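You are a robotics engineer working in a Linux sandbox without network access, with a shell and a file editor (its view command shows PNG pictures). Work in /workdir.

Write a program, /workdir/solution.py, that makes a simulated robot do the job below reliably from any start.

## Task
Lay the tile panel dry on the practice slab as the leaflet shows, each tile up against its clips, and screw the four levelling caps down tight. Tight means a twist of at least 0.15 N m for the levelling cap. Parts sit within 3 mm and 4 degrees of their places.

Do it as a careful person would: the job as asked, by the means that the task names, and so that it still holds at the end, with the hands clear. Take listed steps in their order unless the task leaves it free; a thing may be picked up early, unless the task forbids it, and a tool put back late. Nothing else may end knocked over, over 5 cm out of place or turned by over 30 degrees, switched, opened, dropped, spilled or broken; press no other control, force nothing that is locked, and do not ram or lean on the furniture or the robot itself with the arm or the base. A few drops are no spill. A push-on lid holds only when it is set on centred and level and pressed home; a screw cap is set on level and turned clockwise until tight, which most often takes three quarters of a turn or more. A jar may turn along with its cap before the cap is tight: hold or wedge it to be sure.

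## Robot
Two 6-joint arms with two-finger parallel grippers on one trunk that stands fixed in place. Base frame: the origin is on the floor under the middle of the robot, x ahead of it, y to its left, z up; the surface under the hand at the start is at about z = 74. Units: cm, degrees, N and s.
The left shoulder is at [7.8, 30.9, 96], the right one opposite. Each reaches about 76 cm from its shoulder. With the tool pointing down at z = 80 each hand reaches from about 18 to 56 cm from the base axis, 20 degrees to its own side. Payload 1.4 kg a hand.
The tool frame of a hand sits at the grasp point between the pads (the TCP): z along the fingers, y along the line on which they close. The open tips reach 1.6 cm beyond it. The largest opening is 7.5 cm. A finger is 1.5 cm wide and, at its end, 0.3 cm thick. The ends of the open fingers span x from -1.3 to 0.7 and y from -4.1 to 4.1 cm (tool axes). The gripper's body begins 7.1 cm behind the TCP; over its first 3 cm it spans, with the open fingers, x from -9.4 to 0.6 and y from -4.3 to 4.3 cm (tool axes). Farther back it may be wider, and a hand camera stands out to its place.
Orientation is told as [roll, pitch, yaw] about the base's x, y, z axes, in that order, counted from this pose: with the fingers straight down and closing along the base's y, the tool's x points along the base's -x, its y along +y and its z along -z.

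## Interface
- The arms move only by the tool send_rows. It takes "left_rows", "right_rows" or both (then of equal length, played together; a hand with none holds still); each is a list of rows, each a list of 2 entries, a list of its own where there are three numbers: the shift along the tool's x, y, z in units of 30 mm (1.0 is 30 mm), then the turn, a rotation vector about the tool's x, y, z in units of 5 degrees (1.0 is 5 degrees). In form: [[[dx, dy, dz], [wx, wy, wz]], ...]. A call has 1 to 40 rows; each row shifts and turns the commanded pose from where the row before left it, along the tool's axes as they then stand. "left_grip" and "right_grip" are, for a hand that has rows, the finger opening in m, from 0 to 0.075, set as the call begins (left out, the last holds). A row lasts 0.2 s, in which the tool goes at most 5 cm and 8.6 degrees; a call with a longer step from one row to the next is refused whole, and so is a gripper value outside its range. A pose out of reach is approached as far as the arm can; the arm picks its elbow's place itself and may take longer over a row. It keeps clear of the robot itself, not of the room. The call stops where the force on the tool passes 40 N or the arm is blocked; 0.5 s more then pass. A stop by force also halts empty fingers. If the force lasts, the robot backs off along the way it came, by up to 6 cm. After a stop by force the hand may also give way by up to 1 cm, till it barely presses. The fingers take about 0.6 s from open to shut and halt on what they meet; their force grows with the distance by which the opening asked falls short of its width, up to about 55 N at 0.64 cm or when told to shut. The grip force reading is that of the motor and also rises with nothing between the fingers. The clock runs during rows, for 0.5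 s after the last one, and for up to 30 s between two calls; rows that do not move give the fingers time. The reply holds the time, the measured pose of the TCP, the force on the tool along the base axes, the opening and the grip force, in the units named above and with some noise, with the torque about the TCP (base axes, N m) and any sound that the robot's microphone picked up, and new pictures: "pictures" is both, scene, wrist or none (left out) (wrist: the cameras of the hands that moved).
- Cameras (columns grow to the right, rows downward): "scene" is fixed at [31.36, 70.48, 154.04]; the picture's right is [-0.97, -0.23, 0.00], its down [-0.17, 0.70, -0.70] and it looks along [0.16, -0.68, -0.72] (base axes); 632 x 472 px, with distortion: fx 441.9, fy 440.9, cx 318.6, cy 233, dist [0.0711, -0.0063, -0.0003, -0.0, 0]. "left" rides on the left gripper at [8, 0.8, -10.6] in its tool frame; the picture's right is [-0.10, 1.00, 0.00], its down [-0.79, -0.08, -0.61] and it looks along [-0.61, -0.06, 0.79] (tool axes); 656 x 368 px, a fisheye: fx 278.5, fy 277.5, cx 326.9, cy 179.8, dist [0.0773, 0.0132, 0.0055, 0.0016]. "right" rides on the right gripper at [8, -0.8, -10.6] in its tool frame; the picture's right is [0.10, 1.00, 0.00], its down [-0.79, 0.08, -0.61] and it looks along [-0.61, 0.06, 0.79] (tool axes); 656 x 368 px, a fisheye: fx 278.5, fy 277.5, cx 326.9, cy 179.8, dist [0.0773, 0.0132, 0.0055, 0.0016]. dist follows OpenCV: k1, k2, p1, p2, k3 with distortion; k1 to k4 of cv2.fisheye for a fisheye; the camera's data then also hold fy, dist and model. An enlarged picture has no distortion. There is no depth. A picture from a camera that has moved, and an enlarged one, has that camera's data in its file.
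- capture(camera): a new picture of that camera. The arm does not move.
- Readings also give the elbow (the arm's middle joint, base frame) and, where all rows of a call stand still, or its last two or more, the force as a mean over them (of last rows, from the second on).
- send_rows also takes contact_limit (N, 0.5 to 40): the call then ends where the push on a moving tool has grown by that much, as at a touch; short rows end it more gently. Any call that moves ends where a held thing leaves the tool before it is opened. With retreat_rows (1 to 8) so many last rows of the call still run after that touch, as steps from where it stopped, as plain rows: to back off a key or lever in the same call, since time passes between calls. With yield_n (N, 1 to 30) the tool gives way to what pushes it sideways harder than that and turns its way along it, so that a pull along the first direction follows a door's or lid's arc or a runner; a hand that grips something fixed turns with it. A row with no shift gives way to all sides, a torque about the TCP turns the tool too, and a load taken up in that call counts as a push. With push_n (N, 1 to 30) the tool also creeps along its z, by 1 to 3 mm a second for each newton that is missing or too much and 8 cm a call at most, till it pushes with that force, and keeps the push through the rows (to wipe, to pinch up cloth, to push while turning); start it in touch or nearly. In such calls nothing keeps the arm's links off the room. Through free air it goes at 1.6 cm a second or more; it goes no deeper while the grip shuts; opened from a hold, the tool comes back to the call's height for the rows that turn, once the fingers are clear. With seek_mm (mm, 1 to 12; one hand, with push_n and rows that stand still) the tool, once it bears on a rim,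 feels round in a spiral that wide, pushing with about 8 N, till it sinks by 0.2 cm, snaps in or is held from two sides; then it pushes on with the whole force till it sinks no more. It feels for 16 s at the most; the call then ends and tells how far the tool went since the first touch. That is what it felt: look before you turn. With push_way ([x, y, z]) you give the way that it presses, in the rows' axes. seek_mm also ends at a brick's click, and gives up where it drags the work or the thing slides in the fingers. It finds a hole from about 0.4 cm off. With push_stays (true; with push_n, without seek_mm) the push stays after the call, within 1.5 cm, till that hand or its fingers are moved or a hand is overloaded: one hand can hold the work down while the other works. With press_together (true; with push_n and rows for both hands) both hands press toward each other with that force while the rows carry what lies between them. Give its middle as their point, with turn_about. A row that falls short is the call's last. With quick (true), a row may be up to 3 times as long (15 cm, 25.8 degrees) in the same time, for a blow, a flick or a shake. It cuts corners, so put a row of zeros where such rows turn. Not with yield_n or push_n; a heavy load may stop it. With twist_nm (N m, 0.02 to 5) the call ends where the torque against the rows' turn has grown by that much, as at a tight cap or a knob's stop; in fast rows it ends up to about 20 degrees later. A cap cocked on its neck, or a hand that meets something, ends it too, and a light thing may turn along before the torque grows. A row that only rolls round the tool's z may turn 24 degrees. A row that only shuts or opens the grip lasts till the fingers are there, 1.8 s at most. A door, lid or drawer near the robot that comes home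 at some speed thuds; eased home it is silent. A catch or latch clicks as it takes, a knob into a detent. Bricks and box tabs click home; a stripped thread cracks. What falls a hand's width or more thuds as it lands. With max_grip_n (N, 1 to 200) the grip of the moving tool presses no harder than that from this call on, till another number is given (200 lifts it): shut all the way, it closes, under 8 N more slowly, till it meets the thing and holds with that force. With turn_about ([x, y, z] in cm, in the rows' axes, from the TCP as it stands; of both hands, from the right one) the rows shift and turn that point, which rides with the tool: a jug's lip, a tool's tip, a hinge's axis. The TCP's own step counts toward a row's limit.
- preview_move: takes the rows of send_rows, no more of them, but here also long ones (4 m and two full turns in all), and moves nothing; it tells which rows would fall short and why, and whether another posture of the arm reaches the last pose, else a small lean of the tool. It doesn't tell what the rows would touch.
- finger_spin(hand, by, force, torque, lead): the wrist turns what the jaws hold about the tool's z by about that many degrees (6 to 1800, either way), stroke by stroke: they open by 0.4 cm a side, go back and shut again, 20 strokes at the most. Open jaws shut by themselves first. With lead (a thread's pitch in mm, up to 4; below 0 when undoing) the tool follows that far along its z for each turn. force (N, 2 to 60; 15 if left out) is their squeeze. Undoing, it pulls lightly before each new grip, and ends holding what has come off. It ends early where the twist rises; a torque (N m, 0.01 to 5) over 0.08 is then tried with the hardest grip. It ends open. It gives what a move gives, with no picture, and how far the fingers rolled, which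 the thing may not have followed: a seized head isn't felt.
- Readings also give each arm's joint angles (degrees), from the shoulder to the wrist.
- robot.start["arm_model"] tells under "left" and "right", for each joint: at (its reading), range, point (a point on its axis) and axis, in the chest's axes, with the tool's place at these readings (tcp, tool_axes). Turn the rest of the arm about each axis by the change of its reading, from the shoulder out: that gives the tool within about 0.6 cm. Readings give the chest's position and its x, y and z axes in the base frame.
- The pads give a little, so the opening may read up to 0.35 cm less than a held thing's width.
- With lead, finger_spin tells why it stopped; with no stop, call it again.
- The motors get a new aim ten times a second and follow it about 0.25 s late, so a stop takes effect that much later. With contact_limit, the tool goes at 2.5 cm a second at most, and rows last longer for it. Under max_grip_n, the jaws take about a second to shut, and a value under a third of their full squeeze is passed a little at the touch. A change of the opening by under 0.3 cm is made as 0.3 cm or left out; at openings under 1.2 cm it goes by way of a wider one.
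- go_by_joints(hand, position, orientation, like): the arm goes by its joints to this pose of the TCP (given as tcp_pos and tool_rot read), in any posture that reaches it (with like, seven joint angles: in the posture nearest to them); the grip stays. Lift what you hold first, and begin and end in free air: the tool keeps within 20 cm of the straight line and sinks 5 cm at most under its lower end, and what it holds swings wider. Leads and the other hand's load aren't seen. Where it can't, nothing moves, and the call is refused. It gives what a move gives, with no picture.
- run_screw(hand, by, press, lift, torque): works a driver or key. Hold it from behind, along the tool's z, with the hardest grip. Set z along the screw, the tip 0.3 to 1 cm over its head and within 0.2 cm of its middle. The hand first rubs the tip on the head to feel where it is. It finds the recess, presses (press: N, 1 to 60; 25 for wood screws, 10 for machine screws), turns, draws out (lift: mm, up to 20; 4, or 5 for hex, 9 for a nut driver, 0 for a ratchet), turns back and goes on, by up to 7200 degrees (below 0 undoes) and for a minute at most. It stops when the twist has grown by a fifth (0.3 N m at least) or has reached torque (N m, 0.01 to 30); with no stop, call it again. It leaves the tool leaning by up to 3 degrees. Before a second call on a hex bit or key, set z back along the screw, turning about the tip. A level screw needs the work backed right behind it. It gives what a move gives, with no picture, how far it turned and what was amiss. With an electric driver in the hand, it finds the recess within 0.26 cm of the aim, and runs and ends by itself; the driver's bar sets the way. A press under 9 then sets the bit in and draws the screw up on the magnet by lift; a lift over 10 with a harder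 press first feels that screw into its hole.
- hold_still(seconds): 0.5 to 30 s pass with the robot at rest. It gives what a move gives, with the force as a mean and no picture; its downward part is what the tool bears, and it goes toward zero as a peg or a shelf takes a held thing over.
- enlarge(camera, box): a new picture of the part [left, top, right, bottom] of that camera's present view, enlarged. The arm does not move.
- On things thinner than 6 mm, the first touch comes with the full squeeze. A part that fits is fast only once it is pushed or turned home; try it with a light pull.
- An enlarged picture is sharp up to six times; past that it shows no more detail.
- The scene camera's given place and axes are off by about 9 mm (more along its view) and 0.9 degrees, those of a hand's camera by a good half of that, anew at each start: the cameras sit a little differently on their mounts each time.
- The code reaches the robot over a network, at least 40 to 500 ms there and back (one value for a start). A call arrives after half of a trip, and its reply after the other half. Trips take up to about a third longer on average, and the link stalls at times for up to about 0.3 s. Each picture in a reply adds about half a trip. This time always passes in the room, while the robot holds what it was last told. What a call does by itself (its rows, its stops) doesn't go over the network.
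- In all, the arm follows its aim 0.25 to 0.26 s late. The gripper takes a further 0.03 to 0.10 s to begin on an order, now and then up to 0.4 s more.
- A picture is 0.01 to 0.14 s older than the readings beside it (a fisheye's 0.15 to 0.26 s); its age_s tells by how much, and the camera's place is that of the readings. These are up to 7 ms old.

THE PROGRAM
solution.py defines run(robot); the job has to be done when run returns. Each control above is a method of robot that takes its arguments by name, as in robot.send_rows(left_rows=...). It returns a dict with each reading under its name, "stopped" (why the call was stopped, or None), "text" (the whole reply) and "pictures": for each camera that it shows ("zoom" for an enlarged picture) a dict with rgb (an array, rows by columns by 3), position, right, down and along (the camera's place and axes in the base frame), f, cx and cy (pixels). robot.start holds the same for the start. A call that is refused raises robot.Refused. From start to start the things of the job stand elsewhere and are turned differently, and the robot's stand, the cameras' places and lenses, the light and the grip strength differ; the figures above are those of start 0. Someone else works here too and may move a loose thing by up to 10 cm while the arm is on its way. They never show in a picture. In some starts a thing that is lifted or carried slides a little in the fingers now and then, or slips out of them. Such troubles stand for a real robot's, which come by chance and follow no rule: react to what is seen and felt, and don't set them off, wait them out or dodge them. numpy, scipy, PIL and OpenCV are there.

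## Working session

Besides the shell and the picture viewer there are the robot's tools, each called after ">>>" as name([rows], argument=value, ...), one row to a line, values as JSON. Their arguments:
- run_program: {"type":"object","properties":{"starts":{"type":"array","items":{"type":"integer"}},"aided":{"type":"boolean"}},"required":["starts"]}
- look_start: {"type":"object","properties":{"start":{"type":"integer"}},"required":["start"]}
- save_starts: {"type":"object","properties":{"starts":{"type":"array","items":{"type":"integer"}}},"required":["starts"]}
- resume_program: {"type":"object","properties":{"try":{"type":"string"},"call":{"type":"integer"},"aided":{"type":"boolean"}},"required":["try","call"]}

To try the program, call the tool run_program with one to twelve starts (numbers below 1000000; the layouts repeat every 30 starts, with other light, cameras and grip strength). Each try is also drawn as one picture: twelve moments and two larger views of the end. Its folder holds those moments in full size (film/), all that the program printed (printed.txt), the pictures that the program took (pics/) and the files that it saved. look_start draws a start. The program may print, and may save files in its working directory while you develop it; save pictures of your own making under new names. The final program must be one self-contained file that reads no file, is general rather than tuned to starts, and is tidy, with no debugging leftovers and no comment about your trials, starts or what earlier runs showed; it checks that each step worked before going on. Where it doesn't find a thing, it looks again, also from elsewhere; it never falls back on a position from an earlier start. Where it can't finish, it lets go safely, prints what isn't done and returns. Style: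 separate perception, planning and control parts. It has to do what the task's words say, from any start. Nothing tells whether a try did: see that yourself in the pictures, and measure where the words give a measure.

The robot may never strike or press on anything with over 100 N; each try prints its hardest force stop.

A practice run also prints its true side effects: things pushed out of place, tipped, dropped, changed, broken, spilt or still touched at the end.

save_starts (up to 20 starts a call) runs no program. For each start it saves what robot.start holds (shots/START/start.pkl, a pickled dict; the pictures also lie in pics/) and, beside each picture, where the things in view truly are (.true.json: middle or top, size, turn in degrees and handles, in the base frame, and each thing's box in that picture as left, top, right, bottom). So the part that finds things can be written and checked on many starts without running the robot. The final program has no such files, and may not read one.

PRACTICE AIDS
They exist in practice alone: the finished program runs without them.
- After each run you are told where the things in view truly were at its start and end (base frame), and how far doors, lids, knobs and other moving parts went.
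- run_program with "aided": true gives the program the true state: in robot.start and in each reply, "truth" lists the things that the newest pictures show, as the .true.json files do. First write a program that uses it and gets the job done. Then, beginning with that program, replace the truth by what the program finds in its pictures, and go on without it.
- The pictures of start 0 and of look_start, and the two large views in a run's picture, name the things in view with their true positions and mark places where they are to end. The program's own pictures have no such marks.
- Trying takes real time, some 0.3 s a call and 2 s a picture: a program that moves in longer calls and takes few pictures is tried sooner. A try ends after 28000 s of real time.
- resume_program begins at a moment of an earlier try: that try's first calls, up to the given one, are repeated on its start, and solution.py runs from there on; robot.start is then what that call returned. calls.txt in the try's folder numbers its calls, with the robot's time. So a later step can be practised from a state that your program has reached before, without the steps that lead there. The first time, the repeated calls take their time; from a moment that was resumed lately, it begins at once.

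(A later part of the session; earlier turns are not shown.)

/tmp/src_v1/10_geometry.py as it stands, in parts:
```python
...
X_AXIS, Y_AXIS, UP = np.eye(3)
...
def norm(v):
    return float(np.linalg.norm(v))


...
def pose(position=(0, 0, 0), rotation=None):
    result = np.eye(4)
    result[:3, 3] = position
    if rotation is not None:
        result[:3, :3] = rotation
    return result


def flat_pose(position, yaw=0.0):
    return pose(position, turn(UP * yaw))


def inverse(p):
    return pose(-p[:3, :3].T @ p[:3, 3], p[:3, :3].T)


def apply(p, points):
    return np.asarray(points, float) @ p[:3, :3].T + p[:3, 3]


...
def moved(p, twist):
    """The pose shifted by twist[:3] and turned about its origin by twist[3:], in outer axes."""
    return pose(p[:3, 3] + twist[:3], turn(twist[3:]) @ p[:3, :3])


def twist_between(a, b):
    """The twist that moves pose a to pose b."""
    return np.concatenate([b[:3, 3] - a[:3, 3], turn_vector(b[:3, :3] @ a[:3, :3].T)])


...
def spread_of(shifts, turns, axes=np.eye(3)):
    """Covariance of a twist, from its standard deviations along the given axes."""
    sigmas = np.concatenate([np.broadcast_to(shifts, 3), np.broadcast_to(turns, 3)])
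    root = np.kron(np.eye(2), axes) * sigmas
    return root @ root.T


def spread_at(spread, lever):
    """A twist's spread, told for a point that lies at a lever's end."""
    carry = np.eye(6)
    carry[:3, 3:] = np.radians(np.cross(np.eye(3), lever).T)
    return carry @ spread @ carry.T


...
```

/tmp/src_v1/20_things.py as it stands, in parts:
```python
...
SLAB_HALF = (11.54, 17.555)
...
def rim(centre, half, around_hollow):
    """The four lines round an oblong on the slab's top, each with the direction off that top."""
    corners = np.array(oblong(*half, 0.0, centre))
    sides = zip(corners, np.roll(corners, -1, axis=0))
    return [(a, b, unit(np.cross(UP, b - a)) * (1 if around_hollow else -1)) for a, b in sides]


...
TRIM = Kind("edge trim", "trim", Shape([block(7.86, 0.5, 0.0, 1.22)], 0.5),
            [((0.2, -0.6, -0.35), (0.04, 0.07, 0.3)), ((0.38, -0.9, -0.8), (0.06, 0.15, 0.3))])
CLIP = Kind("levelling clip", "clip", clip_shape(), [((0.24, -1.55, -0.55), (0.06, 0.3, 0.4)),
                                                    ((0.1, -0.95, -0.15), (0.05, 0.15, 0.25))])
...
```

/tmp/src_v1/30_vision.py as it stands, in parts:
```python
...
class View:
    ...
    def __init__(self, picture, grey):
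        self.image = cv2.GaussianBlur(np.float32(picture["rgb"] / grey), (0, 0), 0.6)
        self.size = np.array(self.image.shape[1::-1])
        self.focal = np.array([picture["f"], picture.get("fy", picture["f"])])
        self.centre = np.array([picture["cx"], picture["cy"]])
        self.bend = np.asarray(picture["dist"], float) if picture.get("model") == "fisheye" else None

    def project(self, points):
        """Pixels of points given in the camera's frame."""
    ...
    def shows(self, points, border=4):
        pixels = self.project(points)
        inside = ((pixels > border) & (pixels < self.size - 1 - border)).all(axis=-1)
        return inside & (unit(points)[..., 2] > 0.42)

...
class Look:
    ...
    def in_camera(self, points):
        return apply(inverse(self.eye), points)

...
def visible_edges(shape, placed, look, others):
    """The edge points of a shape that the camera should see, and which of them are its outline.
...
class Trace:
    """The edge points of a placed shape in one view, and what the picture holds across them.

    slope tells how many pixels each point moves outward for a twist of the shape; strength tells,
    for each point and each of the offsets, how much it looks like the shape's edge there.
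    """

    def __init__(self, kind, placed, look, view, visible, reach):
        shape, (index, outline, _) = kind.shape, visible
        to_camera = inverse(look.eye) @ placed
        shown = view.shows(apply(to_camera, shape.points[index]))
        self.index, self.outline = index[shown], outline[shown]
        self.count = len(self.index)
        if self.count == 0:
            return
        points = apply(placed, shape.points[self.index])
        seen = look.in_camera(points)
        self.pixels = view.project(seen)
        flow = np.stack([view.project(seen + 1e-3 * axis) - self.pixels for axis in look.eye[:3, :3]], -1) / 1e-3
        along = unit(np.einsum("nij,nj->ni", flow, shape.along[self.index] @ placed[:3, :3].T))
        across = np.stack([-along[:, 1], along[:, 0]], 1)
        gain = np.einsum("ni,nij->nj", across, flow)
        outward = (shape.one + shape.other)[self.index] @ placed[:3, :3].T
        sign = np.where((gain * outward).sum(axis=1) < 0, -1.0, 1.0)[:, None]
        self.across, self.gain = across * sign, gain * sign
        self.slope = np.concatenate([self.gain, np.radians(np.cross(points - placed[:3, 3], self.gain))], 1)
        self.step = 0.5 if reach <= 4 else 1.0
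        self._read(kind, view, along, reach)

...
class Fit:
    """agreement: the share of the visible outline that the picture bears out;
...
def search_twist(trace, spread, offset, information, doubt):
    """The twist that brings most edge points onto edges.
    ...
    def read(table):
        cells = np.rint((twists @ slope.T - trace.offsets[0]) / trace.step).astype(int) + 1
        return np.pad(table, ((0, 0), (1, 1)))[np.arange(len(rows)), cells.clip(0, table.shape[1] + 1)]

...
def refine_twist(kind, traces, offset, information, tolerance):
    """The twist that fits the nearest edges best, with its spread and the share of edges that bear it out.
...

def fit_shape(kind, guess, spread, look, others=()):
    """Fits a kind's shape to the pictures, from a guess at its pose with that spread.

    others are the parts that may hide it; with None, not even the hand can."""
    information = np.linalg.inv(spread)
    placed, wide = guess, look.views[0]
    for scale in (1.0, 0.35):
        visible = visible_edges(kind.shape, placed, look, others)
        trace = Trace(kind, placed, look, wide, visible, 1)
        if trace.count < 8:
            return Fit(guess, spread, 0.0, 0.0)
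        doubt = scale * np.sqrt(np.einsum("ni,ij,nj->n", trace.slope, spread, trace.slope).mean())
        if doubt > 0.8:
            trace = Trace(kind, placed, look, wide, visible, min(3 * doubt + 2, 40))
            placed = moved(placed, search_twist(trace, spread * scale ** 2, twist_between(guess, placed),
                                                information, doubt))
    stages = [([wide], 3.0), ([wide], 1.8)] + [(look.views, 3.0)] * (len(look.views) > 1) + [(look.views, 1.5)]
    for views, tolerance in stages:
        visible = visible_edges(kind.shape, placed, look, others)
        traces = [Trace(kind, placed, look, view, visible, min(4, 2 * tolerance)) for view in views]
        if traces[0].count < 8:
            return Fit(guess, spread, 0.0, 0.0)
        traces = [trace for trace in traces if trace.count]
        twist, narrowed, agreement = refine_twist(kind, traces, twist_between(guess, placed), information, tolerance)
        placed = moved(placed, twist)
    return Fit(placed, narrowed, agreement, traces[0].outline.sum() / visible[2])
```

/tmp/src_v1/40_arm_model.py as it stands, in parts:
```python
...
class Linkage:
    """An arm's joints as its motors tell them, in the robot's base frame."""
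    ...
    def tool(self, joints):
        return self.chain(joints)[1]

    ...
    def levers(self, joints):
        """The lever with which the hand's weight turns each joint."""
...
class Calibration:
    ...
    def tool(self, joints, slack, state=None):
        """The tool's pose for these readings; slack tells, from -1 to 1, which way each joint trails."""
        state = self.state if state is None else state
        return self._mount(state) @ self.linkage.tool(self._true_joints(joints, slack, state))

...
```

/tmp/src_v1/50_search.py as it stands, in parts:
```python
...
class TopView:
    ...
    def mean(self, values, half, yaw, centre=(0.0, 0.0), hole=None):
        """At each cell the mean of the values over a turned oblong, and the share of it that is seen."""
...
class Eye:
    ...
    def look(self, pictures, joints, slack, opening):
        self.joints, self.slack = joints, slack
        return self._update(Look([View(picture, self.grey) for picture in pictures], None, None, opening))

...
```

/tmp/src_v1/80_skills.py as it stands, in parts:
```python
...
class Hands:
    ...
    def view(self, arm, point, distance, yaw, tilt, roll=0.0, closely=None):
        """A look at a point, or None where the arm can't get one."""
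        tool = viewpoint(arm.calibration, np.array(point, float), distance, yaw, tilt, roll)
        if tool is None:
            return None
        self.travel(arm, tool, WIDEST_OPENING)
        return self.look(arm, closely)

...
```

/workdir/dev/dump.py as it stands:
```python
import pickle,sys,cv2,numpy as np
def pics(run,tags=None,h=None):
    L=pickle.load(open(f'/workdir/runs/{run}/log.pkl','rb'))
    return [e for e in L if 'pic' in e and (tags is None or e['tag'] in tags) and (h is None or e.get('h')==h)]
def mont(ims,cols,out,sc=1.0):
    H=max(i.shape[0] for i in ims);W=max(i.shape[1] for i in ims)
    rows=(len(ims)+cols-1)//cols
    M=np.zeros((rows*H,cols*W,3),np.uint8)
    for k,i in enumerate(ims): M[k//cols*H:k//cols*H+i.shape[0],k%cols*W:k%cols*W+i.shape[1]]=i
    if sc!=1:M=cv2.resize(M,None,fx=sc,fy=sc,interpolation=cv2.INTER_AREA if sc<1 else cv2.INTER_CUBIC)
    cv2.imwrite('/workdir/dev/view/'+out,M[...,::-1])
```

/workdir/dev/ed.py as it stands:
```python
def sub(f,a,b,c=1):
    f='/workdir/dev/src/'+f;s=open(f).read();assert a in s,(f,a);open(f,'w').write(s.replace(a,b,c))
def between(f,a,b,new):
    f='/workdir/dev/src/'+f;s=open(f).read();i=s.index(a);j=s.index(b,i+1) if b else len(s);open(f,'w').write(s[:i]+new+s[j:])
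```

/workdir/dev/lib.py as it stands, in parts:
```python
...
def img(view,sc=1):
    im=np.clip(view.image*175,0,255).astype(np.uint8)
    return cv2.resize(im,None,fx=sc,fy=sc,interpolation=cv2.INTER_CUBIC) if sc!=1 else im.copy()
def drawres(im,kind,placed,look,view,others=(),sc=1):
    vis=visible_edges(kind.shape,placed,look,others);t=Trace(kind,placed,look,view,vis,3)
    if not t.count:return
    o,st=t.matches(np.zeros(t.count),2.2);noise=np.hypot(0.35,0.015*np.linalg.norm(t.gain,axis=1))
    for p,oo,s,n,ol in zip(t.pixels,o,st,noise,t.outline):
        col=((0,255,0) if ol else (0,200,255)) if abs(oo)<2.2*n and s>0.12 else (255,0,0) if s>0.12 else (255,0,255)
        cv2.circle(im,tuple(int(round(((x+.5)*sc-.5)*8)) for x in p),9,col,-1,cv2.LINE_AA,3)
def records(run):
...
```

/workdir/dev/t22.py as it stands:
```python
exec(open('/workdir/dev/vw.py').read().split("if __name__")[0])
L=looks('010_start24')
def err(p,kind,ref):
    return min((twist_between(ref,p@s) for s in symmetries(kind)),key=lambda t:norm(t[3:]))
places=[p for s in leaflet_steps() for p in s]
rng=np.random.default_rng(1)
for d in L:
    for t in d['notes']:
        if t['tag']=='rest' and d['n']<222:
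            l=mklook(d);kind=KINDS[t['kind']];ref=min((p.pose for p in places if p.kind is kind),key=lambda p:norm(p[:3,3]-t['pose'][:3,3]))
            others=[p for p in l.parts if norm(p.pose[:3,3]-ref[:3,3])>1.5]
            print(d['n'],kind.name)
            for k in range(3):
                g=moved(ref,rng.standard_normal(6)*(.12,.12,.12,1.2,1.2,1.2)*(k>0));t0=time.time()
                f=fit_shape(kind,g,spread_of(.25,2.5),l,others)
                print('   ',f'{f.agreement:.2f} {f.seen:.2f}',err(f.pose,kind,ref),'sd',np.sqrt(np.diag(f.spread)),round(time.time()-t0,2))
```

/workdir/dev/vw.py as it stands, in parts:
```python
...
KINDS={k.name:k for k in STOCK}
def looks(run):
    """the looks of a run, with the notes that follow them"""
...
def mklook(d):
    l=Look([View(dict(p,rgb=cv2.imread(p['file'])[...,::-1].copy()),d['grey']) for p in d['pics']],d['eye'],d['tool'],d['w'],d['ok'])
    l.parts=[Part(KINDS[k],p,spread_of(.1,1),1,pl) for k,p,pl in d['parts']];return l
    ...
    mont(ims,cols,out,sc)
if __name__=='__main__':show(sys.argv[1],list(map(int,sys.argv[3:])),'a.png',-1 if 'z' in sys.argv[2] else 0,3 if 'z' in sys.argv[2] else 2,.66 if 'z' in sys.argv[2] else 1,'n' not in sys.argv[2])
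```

View /workdir/dev/view/a.png

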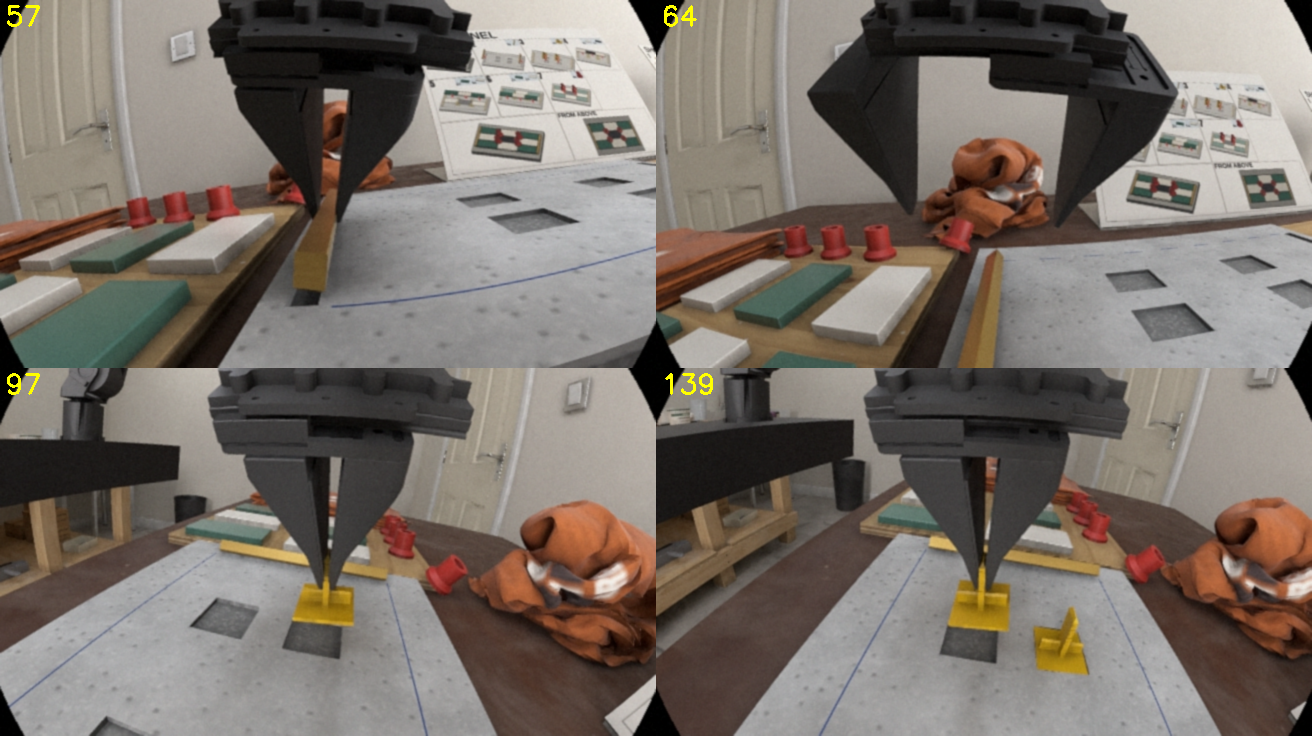

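```bash
cd /workdir/dev; ls ../runs/010_start24 ../runs/010_start24/film; python3 - <<'E'
exec(open('/workdir/dev/vw.py').read().split("if __name__")[0])
L=looks('010_start24');ims=[]
for d in L:
    if d['n'] in (64,107,139,204,218,229,192,181):
        l=mklook(d);v=l.views[0];c=apply(flat_pose((0,16,-.3)),TRIM.shape.corners);px=v.project(l.in_camera(c))
        im=img(v,4);drawres(im,TRIM,flat_pose((0,15.996,-.3)),l,v,(),4)
        lo=np.maximum(px.min(0)-20,0).astype(int)*4;hi=(px.max(0)+20).astype(int)*4
        cr=im[lo[1]:hi[1],lo[0]:hi[0]][::-1,::-1]
        if cr.size:
            o=np.zeros((500,900,3),np.uint8);cr=cr[:500,:900];o[:cr.shape[0],:cr.shape[1]]=cr;cv2.putText(o,str(d['n']),(5,25),0,.9,(255,255,0),2);ims.append(o)
mont(ims,2,'a.png',.7)
E
```

```text
../runs/010_start24:
calls.txt
film
film.png
pics
printed.txt
rec.pkl
solution.py

../runs/010_start24/film:
00_0s.png
01_28s.png
02_54s.png
03_84s.png
04_119s.png
05_153s.png
06_197s.png
07_245s.png
08_305s.png
09_407s.png
10_506s.png
11_598s.png
```

View /workdir/dev/view/a.png

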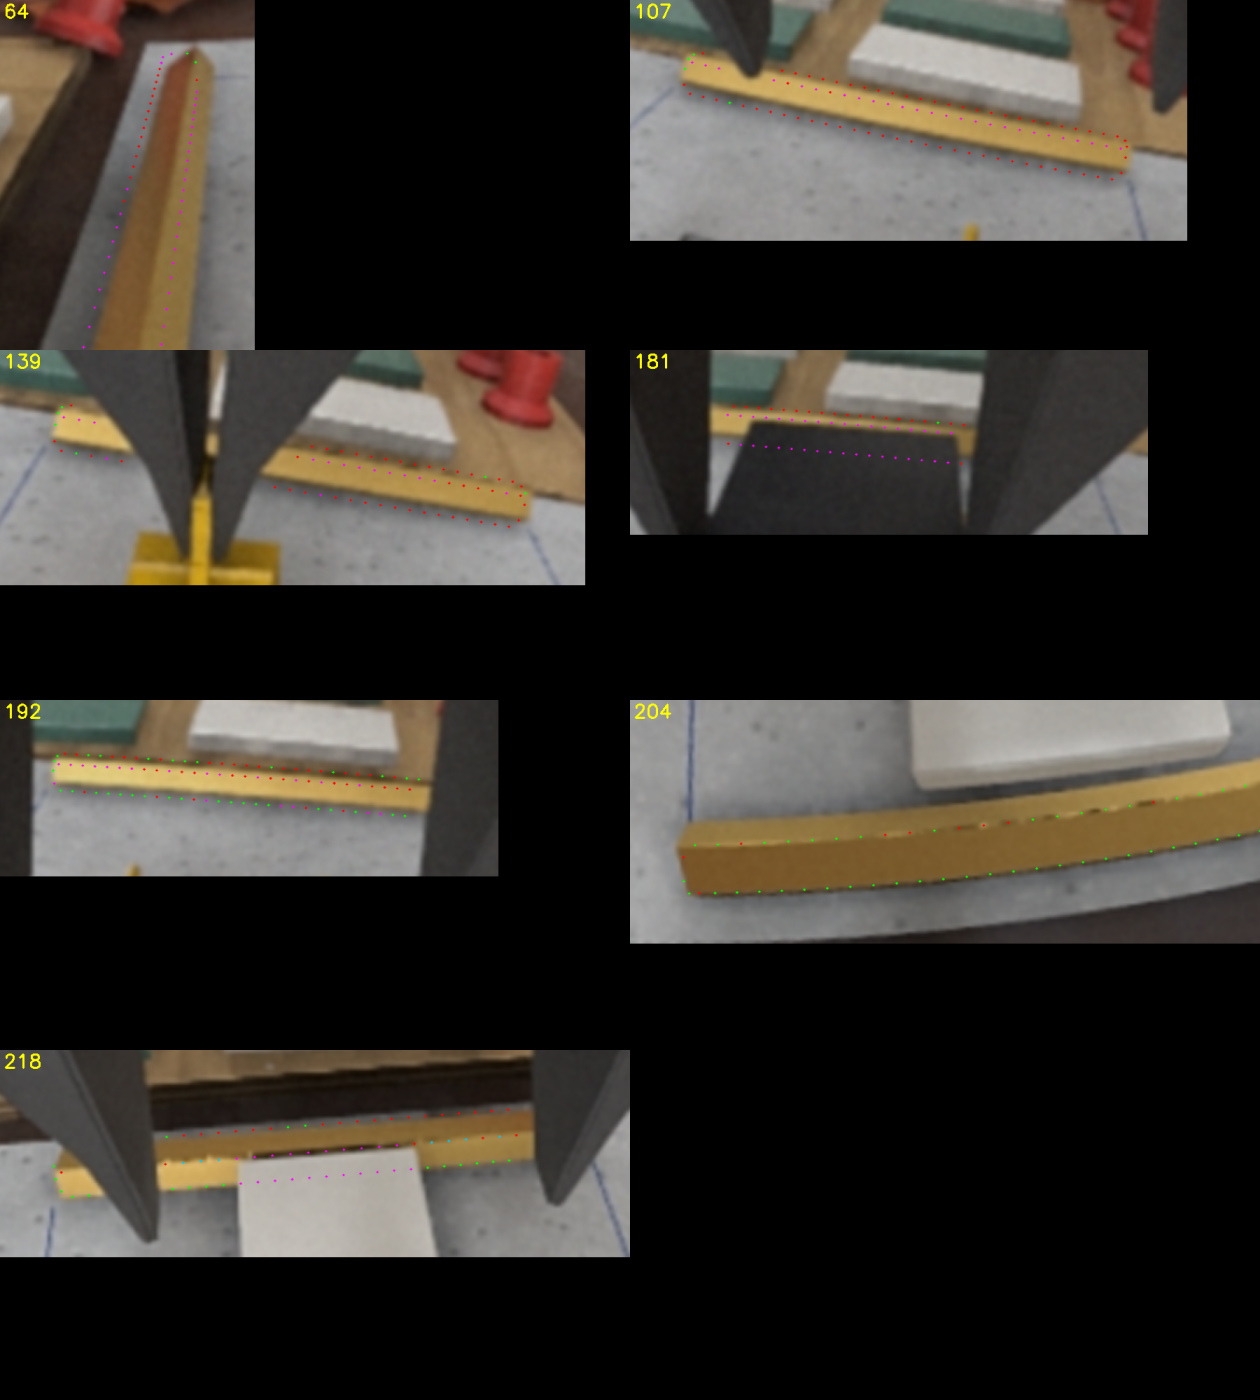

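```bash
cd /workdir/dev; python3 - <<'E'
import cv2
im=cv2.imread('../runs/010_start24/film.png');print(im.shape)
h=im.shape[0];cv2.imwrite('view/a.png',im[int(h*.55):])
E
```

```text
(1000, 1280, 3)
```

View /workdir/dev/view/a.png

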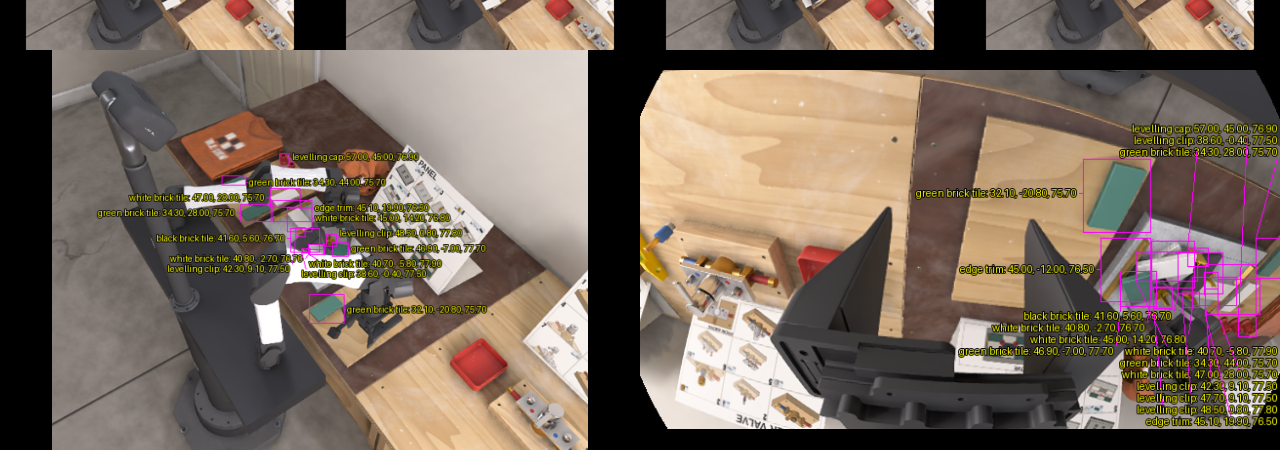

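```bash
cd /workdir/dev; cat > an7.py <<'E'
exec(open('/workdir/dev/lib.py').read())
out={j:[] for j in range(6)}
for s in (24,2,9):
    L=[e[1] for e in records(f'011_start{s}') if e[0]=='note' and e[1]['tag']=='tr'];K=Linkage(-1,(0,0,96))
    q=np.array([t['q2'] for t in L]);d=np.array([t['d'] for t in L]);mv=(q-np.array([t['q'] for t in L]))*d;tr=np.array([t['c'] for t in L])-q
    v=np.array([(t['cm'][-1]-(t['cm'][-3] if len(t['cm'])>2 else t['c0'])) for t in L]);lv=np.array([K.levers(x) for x in q])/10;r=np.array([t['r'] for t in L])
    for j in range(6):
        X=np.stack([np.ones(len(L)),d[:,j],lv[:,j],d[:,j]*lv[:,j],v[:,j]],1);m=mv[:,j]>.3
        res=tr[:,j]-X@np.linalg.solve(X[m].T@X[m]+np.eye(5)*.1,X[m].T@tr[m,j])
        out[j]+=[(res[i-1]*d[i,j],res[i]*d[i,j],d[i,j]==d[i-1,j],r[i,j],len(L[i]['sh'])) for i in range(1,len(L)) if L[i]['k']==L[i-1]['k']]
for j in range(6):
    A=np.array(out[j]);o=[]
    for same in(1,0):
        for lo,hi in((0,.6),(.6,1.8),(1.8,6)):
            m=(A[:,2]==same)&(A[:,3]>lo)&(A[:,3]<=hi);o.append(f'{"S" if same else "R"}{hi}: c{np.polyfit(A[m,0],A[m,1],1)[0]:.2f} m{A[m,1].mean():.2f} s{A[m,1].std():.2f}')
    print(j+1,*o,sep=' | ')
E
python3 an7.py
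```

```text
1 | S0.6: c0.28 m-0.01 s0.11 | S1.8: c0.25 m-0.02 s0.13 | S6: c0.24 m-0.01 s0.13 | R0.6: c0.05 m-0.00 s0.11 | R1.8: c0.13 m0.04 s0.12 | R6: c0.05 m0.02 s0.14
2 | S0.6: c0.20 m-0.03 s0.19 | S1.8: c0.42 m-0.00 s0.22 | S6: c0.21 m0.01 s0.23 | R0.6: c0.22 m-0.01 s0.21 | R1.8: c0.27 m0.04 s0.24 | R6: c0.17 m0.02 s0.23
3 | S0.6: c0.00 m-0.00 s0.25 | S1.8: c0.37 m0.08 s0.34 | S6: c0.45 m0.11 s0.36 | R0.6: c0.22 m0.01 s0.31 | R1.8: c0.34 m0.02 s0.29 | R6: c0.20 m0.06 s0.40
4 | S0.6: c0.16 m-0.05 s0.20 | S1.8: c0.19 m0.05 s0.26 | S6: c0.24 m0.11 s0.25 | R0.6: c0.17 m-0.03 s0.25 | R1.8: c0.20 m0.01 s0.21 | R6: c0.53 m0.03 s0.28
5 | S0.6: c-0.04 m0.01 s0.10 | S1.8: c0.02 m0.01 s0.13 | S6: c0.17 m0.02 s0.11 | R0.6: c0.29 m-0.04 s0.12 | R1.8: c0.15 m-0.00 s0.12 | R6: c0.17 m0.02 s0.12
6 | S0.6: c0.31 m-0.03 s0.15 | S1.8: c0.30 m0.02 s0.14 | S6: c0.10 m-0.00 s0.13 | R0.6: c0.10 m-0.01 s0.13 | R1.8: c0.07 m0.02 s0.15 | R6: c0.28 m0.02 s0.16
```

```bash
cd /workdir/dev; cat > p1.py <<'E'
from ed import *
sub('30_vision.py','''    def __init__(self, kind, placed, look, view, visible, reach):
        shape, (index, outline, _) = kind.shape, visible
        to_camera = inverse(look.eye) @ placed
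        shown = view.shows(apply(to_camera, shape.points[index]))
        self.index, self.outline = index[shown], outline[shown]
        self.count = len(self.index)
        if self.count == 0:
            return
        points = apply(placed, shape.points[self.index])
        seen = look.in_camera(points)
''','''    def __init__(self, kind, placed, look, view, visible, reach, sharper=()):
        shape, (index, outline, _) = kind.shape, visible
        points = apply(placed, shape.points[index])
        shown = view.shows(look.in_camera(points))
        for other in sharper:
            shown &= ~other.shows(look.in_camera(points))
        self.index, self.outline, points = index[shown], outline[shown], points[shown]
        self.count = len(self.index)
        if self.count == 0:
            return
        sunk = (points[:, 2] < 0) & (np.abs(points[:, :2]) < SLAB_HALF).all(axis=1) & (kind in (TRIM, CLIP))
        points[sunk, 2] = 0.0
        seen = look.in_camera(points)
''')
sub('30_vision.py','''        self.slope = np.concatenate([self.gain, np.radians(np.cross(points - placed[:3, 3], self.gain))], 1)
''','''        free = self.gain - np.outer(self.gain[:, 2] * sunk, UP)
        self.slope = np.concatenate([free, np.radians(np.cross(points - placed[:3, 3], free))], 1)
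''')
sub('30_vision.py','''    for each point and each of the offsets, how much it looks like the shape's edge there.
''','''    for each point and each of the offsets, how much it looks like the shape's edge there.
    Points that a sharper view shows are left out. Where a part is sunk in the slab, its outline is the slab's rim.
''')
between('30_vision.py','def fit_shape(',None,'''def fit_shape(kind, guess, spread, look, others=()):
    """Fits a kind's shape to the pictures, from a guess at its pose with that spread.

    others are the parts that may hide it; with None, not even the hand can."""
    information, placed = np.linalg.inv(spread), guess

    def traces(views, reach):
        visible = visible_edges(kind.shape, placed, look, others)
        found = [Trace(kind, placed, look, view, visible, reach, views[i + 1:]) for i, view in enumerate(views)]
        return [trace for trace in found if trace.count], visible[2]

    def searched(view, doubted):
        for trace in traces([view], 1)[0]:
            doubt = np.sqrt(np.einsum("ni,ij,nj->n", trace.slope, doubted, trace.slope).mean())
            if doubt > 0.8 and trace.count >= 8:
                trace = traces([view], min(3 * doubt + 2, 40))[0][0]
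                return moved(placed, search_twist(trace, doubted, twist_between(guess, placed), information, doubt))
        return placed

    for scale in (1.0, 0.35):
        placed = searched(look.views[0], spread * scale ** 2)
    for views in [look.views[:1]] + [look.views] * (len(look.views) > 1):
        for tolerance in (3.0, 1.8, 1.5):
            found, whole = traces(views, min(4, 2 * tolerance))
            if sum(trace.count for trace in found) < 8:
                return Fit(guess, spread, 0.0, 0.0)
            twist, narrowed, agreement = refine_twist(kind, found, twist_between(guess, placed), information, tolerance)
            placed = moved(placed, twist)
        if len(views) < len(look.views):
            placed = searched(look.views[-1], np.linalg.inv(information + np.linalg.inv(narrowed) / 6))
    return Fit(placed, narrowed, agreement, sum(trace.outline.sum() for trace in found) / whole)
''')
E
python3 p1.py; python3 t22.py
cat > t23.py <<'E'
exec(open('/workdir/dev/vw.py').read().split("if __name__")[0])
L=looks(sys.argv[1] if len(sys.argv)>1 else '010_start24')
rng=np.random.default_rng(1)
for d in L:
    for t in d['notes']:
        if t['tag']=='grip' and d['n']<222:
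            l=mklook(d);kind=KINDS[t['kind']];ref=t['pose']
            others=[p for p in l.parts if norm(p.pose[:3,3]-ref[:3,3])>1.5];o=[]
            for k in range(2):
                sp=spread_at(spread_of((.2,.06,.2),(1.5,3,1.5),l.tool[:3,:3]),ref[:3,3]-l.tool[:3,3])
                g=moved(ref,np.linalg.cholesky(sp)@rng.standard_normal(6)*.7*(k>0))
                f=fit_shape(kind,g,sp,l,others);p=inverse(l.tool)@f.pose
                o.append(f'{f.agreement:.2f} {p[:3,3]} {twist_between(inverse(l.tool)@ref,p)[3:].round(1)}')
            print(d['n'],kind.sort,(inverse(l.tool)@ref)[:3,3],*o,sep=' | ')
E
python3 t23.py
```

```text
64 edge trim
    0.50 0.83 [-0.01 -0.49 -0.01  0.17 -0.01 -0.  ] sd [0.24 0.02 0.16 2.25 1.25 0.13] 0.06
    0.52 0.83 [-0.08 -0.49  0.05  0.38  0.18 -0.  ] sd [0.23 0.02 0.15 2.21 1.16 0.13] 0.04
    0.50 0.83 [-0.08 -0.49 -0.03  0.9  -0.33 -0.  ] sd [0.24 0.02 0.16 2.24 1.31 0.13] 0.04
86 edge trim
    0.76 0.94 [ 0.01  0.15 -0.5  -0.22  0.26 -0.03] sd [0.15 0.03 0.12 2.1  0.78 0.13] 0.09
    0.79 0.91 [-0.25  0.14 -0.55 -1.08  0.43 -0.01] sd [0.12 0.03 0.11 2.08 0.79 0.13] 0.1
    0.93 1.00 [ 0.35  0.15 -0.32  3.67 -0.54 -0.01] sd [0.08 0.03 0.1  2.09 0.57 0.12] 0.05
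107 levelling clip
    0.89 1.00 [-0.04 -0.04  0.06 -0.62  0.06 -0.59] sd [0.01 0.02 0.02 0.53 0.26 0.27] 0.05
    0.90 1.00 [-0.04 -0.03 -0.12 -0.07  0.12 -0.59] sd [0.01 0.02 0.03 2.42 0.32 0.26] 0.05
    0.89 1.00 [-0.04 -0.04  0.07 -0.73  0.08 -0.6 ] sd [0.01 0.02 0.02 0.52 0.26 0.27] 0.05
128 levelling clip
    0.92 1.00 [ 0.43 -0.03  0.21  0.57 -7.19  0.04] sd [0.01 0.02 0.03 0.42 0.25 0.28] 0.05
    0.92 1.00 [ 0.44 -0.03  0.21  0.56 -7.18  0.02] sd [0.01 0.02 0.03 0.42 0.25 0.28] 0.05
    0.61 1.00 [ 0.45  0.02  0.04  0.03 -0.79 -0.02] sd [0.01 0.02 0.04 0.97 0.8  0.33] 0.05
149 levelling clip
    0.92 1.00 [-0.03 -0.05  0.04 -0.22  0.05  0.41] sd [0.01 0.01 0.02 0.56 0.27 0.26] 0.05
    0.92 1.00 [-0.03 -0.05  0.04 -0.22  0.02  0.4 ] sd [0.01 0.01 0.02 0.56 0.27 0.27] 0.05
    0.92 1.00 [-0.03 -0.05  0.04 -0.18  0.06  0.42] sd [0.01 0.01 0.02 0.56 0.27 0.26] 0.05
170 levelling clip
    0.93 1.00 [ 0.02  0.03  0.06 -0.56  0.13  0.19] sd [0.01 0.01 0.04 0.64 0.28 0.3 ] 0.05
    0.93 1.00 [ 0.02  0.03  0.05 -0.47  0.14  0.22] sd [0.01 0.01 0.04 0.65 0.28 0.3 ] 0.05
    0.93 1.00 [ 0.03  0.03  0.07 -0.58  0.12  0.2 ] sd [0.01 0.01 0.04 0.64 0.28 0.29] 0.05
192 black tile
    0.82 0.86 [ 0.39 -0.32  0.23 -3.69 -0.91 -0.99] sd [0.01 0.06 0.08 0.32 0.65 0.19] 0.04
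    0.80 0.86 [ 0.39 -0.3   0.21 -3.6  -1.07 -1.02] sd [0.01 0.07 0.09 0.34 0.63 0.2 ] 0.04
    0.80 0.86 [ 0.38 -0.3   0.2  -3.64 -0.44 -1.03] sd [0.01 0.07 0.09 0.35 0.78 0.21] 0.04
218 white tile
    0.98 0.77 [-0.05 -0.09  0.09  1.83  0.3   0.01] sd [0.01 0.03 0.09 0.53 0.68 0.16] 0.04
    0.98 0.77 [-0.05 -0.09  0.09  1.8   0.27  0.  ] sd [0.01 0.03 0.09 0.52 0.68 0.16] 0.04
    0.98 0.77 [-0.05 -0.08  0.07  2.02  0.28  0.02] sd [0.01 0.03 0.09 0.53 0.68 0.16] 0.04
50 | trim | [-0.28 -0.02  3.25] | 0.92 [-0.22  0.    3.22] [-0.2  0.1 -0.1] | 0.92 [-0.25 -0.    3.23] [-0.3 -0.1  0.1]
53 | trim | [-0.33 -0.02  3.26] | 0.87 [-0.31 -0.01  3.25] [-0.1 -0.1  0. ] | 0.92 [-0.24  0.    3.2 ] [-0.4  0.7 -0.2]
57 | trim | [-0.25  0.02  3.28] | 0.92 [-0.26  0.02  3.26] [ 0.1  0.2 -0.2] | 0.71 [-0.61 -0.03  3.38] [-0.2 -2.4  1.6]
72 | trim | [-0.02  0.    1.97] | 0.82 [0.03 0.   1.96] [-0.  -0.6 -0. ] | 0.85 [0.16 0.   1.97] [-0.  -0.3 -0. ]
75 | trim | [-0.04  0.    1.99] | 0.92 [-0.04  0.01  2.  ] [-0.2 -0.2 -0. ] | 0.92 [-0.08 -0.01  1.82] [-0.1 -2.1  0.2]
79 | trim | [-0.09 -0.01  2.04] | 0.93 [-0.09 -0.    2.04] [-0.4 -0.6  0. ] | 0.88 [-0.11  0.04  2.37] [-0.8  2.  -0.3]
94 | clip | [ 0.74 -0.01  2.59] | 0.86 [0.8  0.   2.46] [-0.2  0.4 -0. ] | 0.85 [0.81 0.   2.45] [-0.4  0.4  0.2]
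97 | clip | [ 0.73 -0.01  2.64] | 0.96 [0.78 0.01 2.5 ] [-0.2 -0.2 -0. ] | 0.96 [0.77 0.01 2.51] [-0.2 -0.2  0.1]
101 | clip | [ 0.73 -0.01  2.65] | 0.92 [0.78 0.   2.5 ] [-0.2 -0.3 -0. ] | 0.92 [0.78 0.   2.49] [ 0.1 -0.3 -0.1]
115 | clip | [0.08 0.   2.86] | 0.90 [0.13 0.02 2.71] [-0.2 -0.2  0. ] | 0.90 [0.12 0.02 2.73] [-0.4 -0.5  0. ]
118 | clip | [0.07 0.   2.89] | 0.95 [0.14 0.02 2.72] [-0.1 -0.2 -0. ] | 0.94 [0.12 0.02 2.75] [-0.1 -0.2 -0. ]
122 | clip | [0.18 0.01 2.66] | 0.95 [0.15 0.01 2.67] [ 0.1 -1.   0. ] | 0.94 [0.15 0.01 2.67] [ 0.1 -1.2  0.1]
136 | clip | [0.73 0.   2.73] | 0.94 [0.83 0.02 2.48] [-0.2 -0.2  0. ] | 0.94 [0.82 0.02 2.5 ] [-0.3 -0.1 -0. ]
139 | clip | [0.76 0.   2.68] | 0.94 [0.83 0.01 2.49] [-0.3 -0.2 -0. ] | 0.94 [0.84 0.01 2.47] [-0.6 -0.2  0.1]
143 | clip | [0.89 0.   2.39] | 0.91 [0.88 0.01 2.4 ] [-0.   0.1  0. ] | 0.92 [0.85 0.01 2.44] [-0.2  0.1  0. ]
157 | clip | [-0.01  0.    2.62] | 0.94 [-0.03  0.01  2.67] [ 0.2 -0.2 -0.2] | 0.93 [-0.05  0.01  2.7 ] [ 0.1 -0.4 -0.2]
160 | clip | [0.   0.01 2.96] | 0.93 [-0.02  0.01  2.96] [ 0.  -1.5  0. ] | 0.93 [0.03 0.01 2.87] [ 0.4 -1.6  0.1]
164 | clip | [-0.01  0.02  2.94] | 0.93 [-0.02  0.02  2.96] [-0.1 -0.6  0.1] | 0.93 [-0.02  0.02  2.96] [ 0.1 -0.5  0.2]
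178 | tile | [0.05 0.01 1.62] | 0.81 [-0.04  0.02  1.67] [ 0.   0.3 -0.1] | 0.82 [-0.06  0.02  1.68] [ 0.   0.4 -0.1]
181 | tile | [0.02 0.01 1.62] | 0.81 [-0.04  0.02  1.67] [ 0.   0.1 -0. ] | 0.79 [-0.05  0.02  1.69] [ 0.1  0.1 -0. ]
185 | tile | [0.03 0.   1.61] | 0.82 [-0.04  0.02  1.67] [0.1 0.1 0.1] | 0.80 [-0.05  0.02  1.69] [0.1 0.1 0.1]
201 | tile | [0.17 0.   1.66] | 0.91 [0.15 0.01 1.66] [-0.   0.1  0. ] | 0.92 [0.15 0.01 1.68] [-0.1  0.1  0. ]
204 | tile | [0.15 0.01 1.68] | 0.88 [0.15 0.02 1.67] [0.  0.2 0.1] | 0.88 [0.13 0.01 1.71] [-0.   0.1  0.2]
211 | tile | [0.15 0.   1.68] | 0.99 [0.14 0.01 1.69] [-0.1 -0.1 -0. ] | 0.98 [0.13 0.01 1.7 ] [-0.1 -0.1 -0. ]
```

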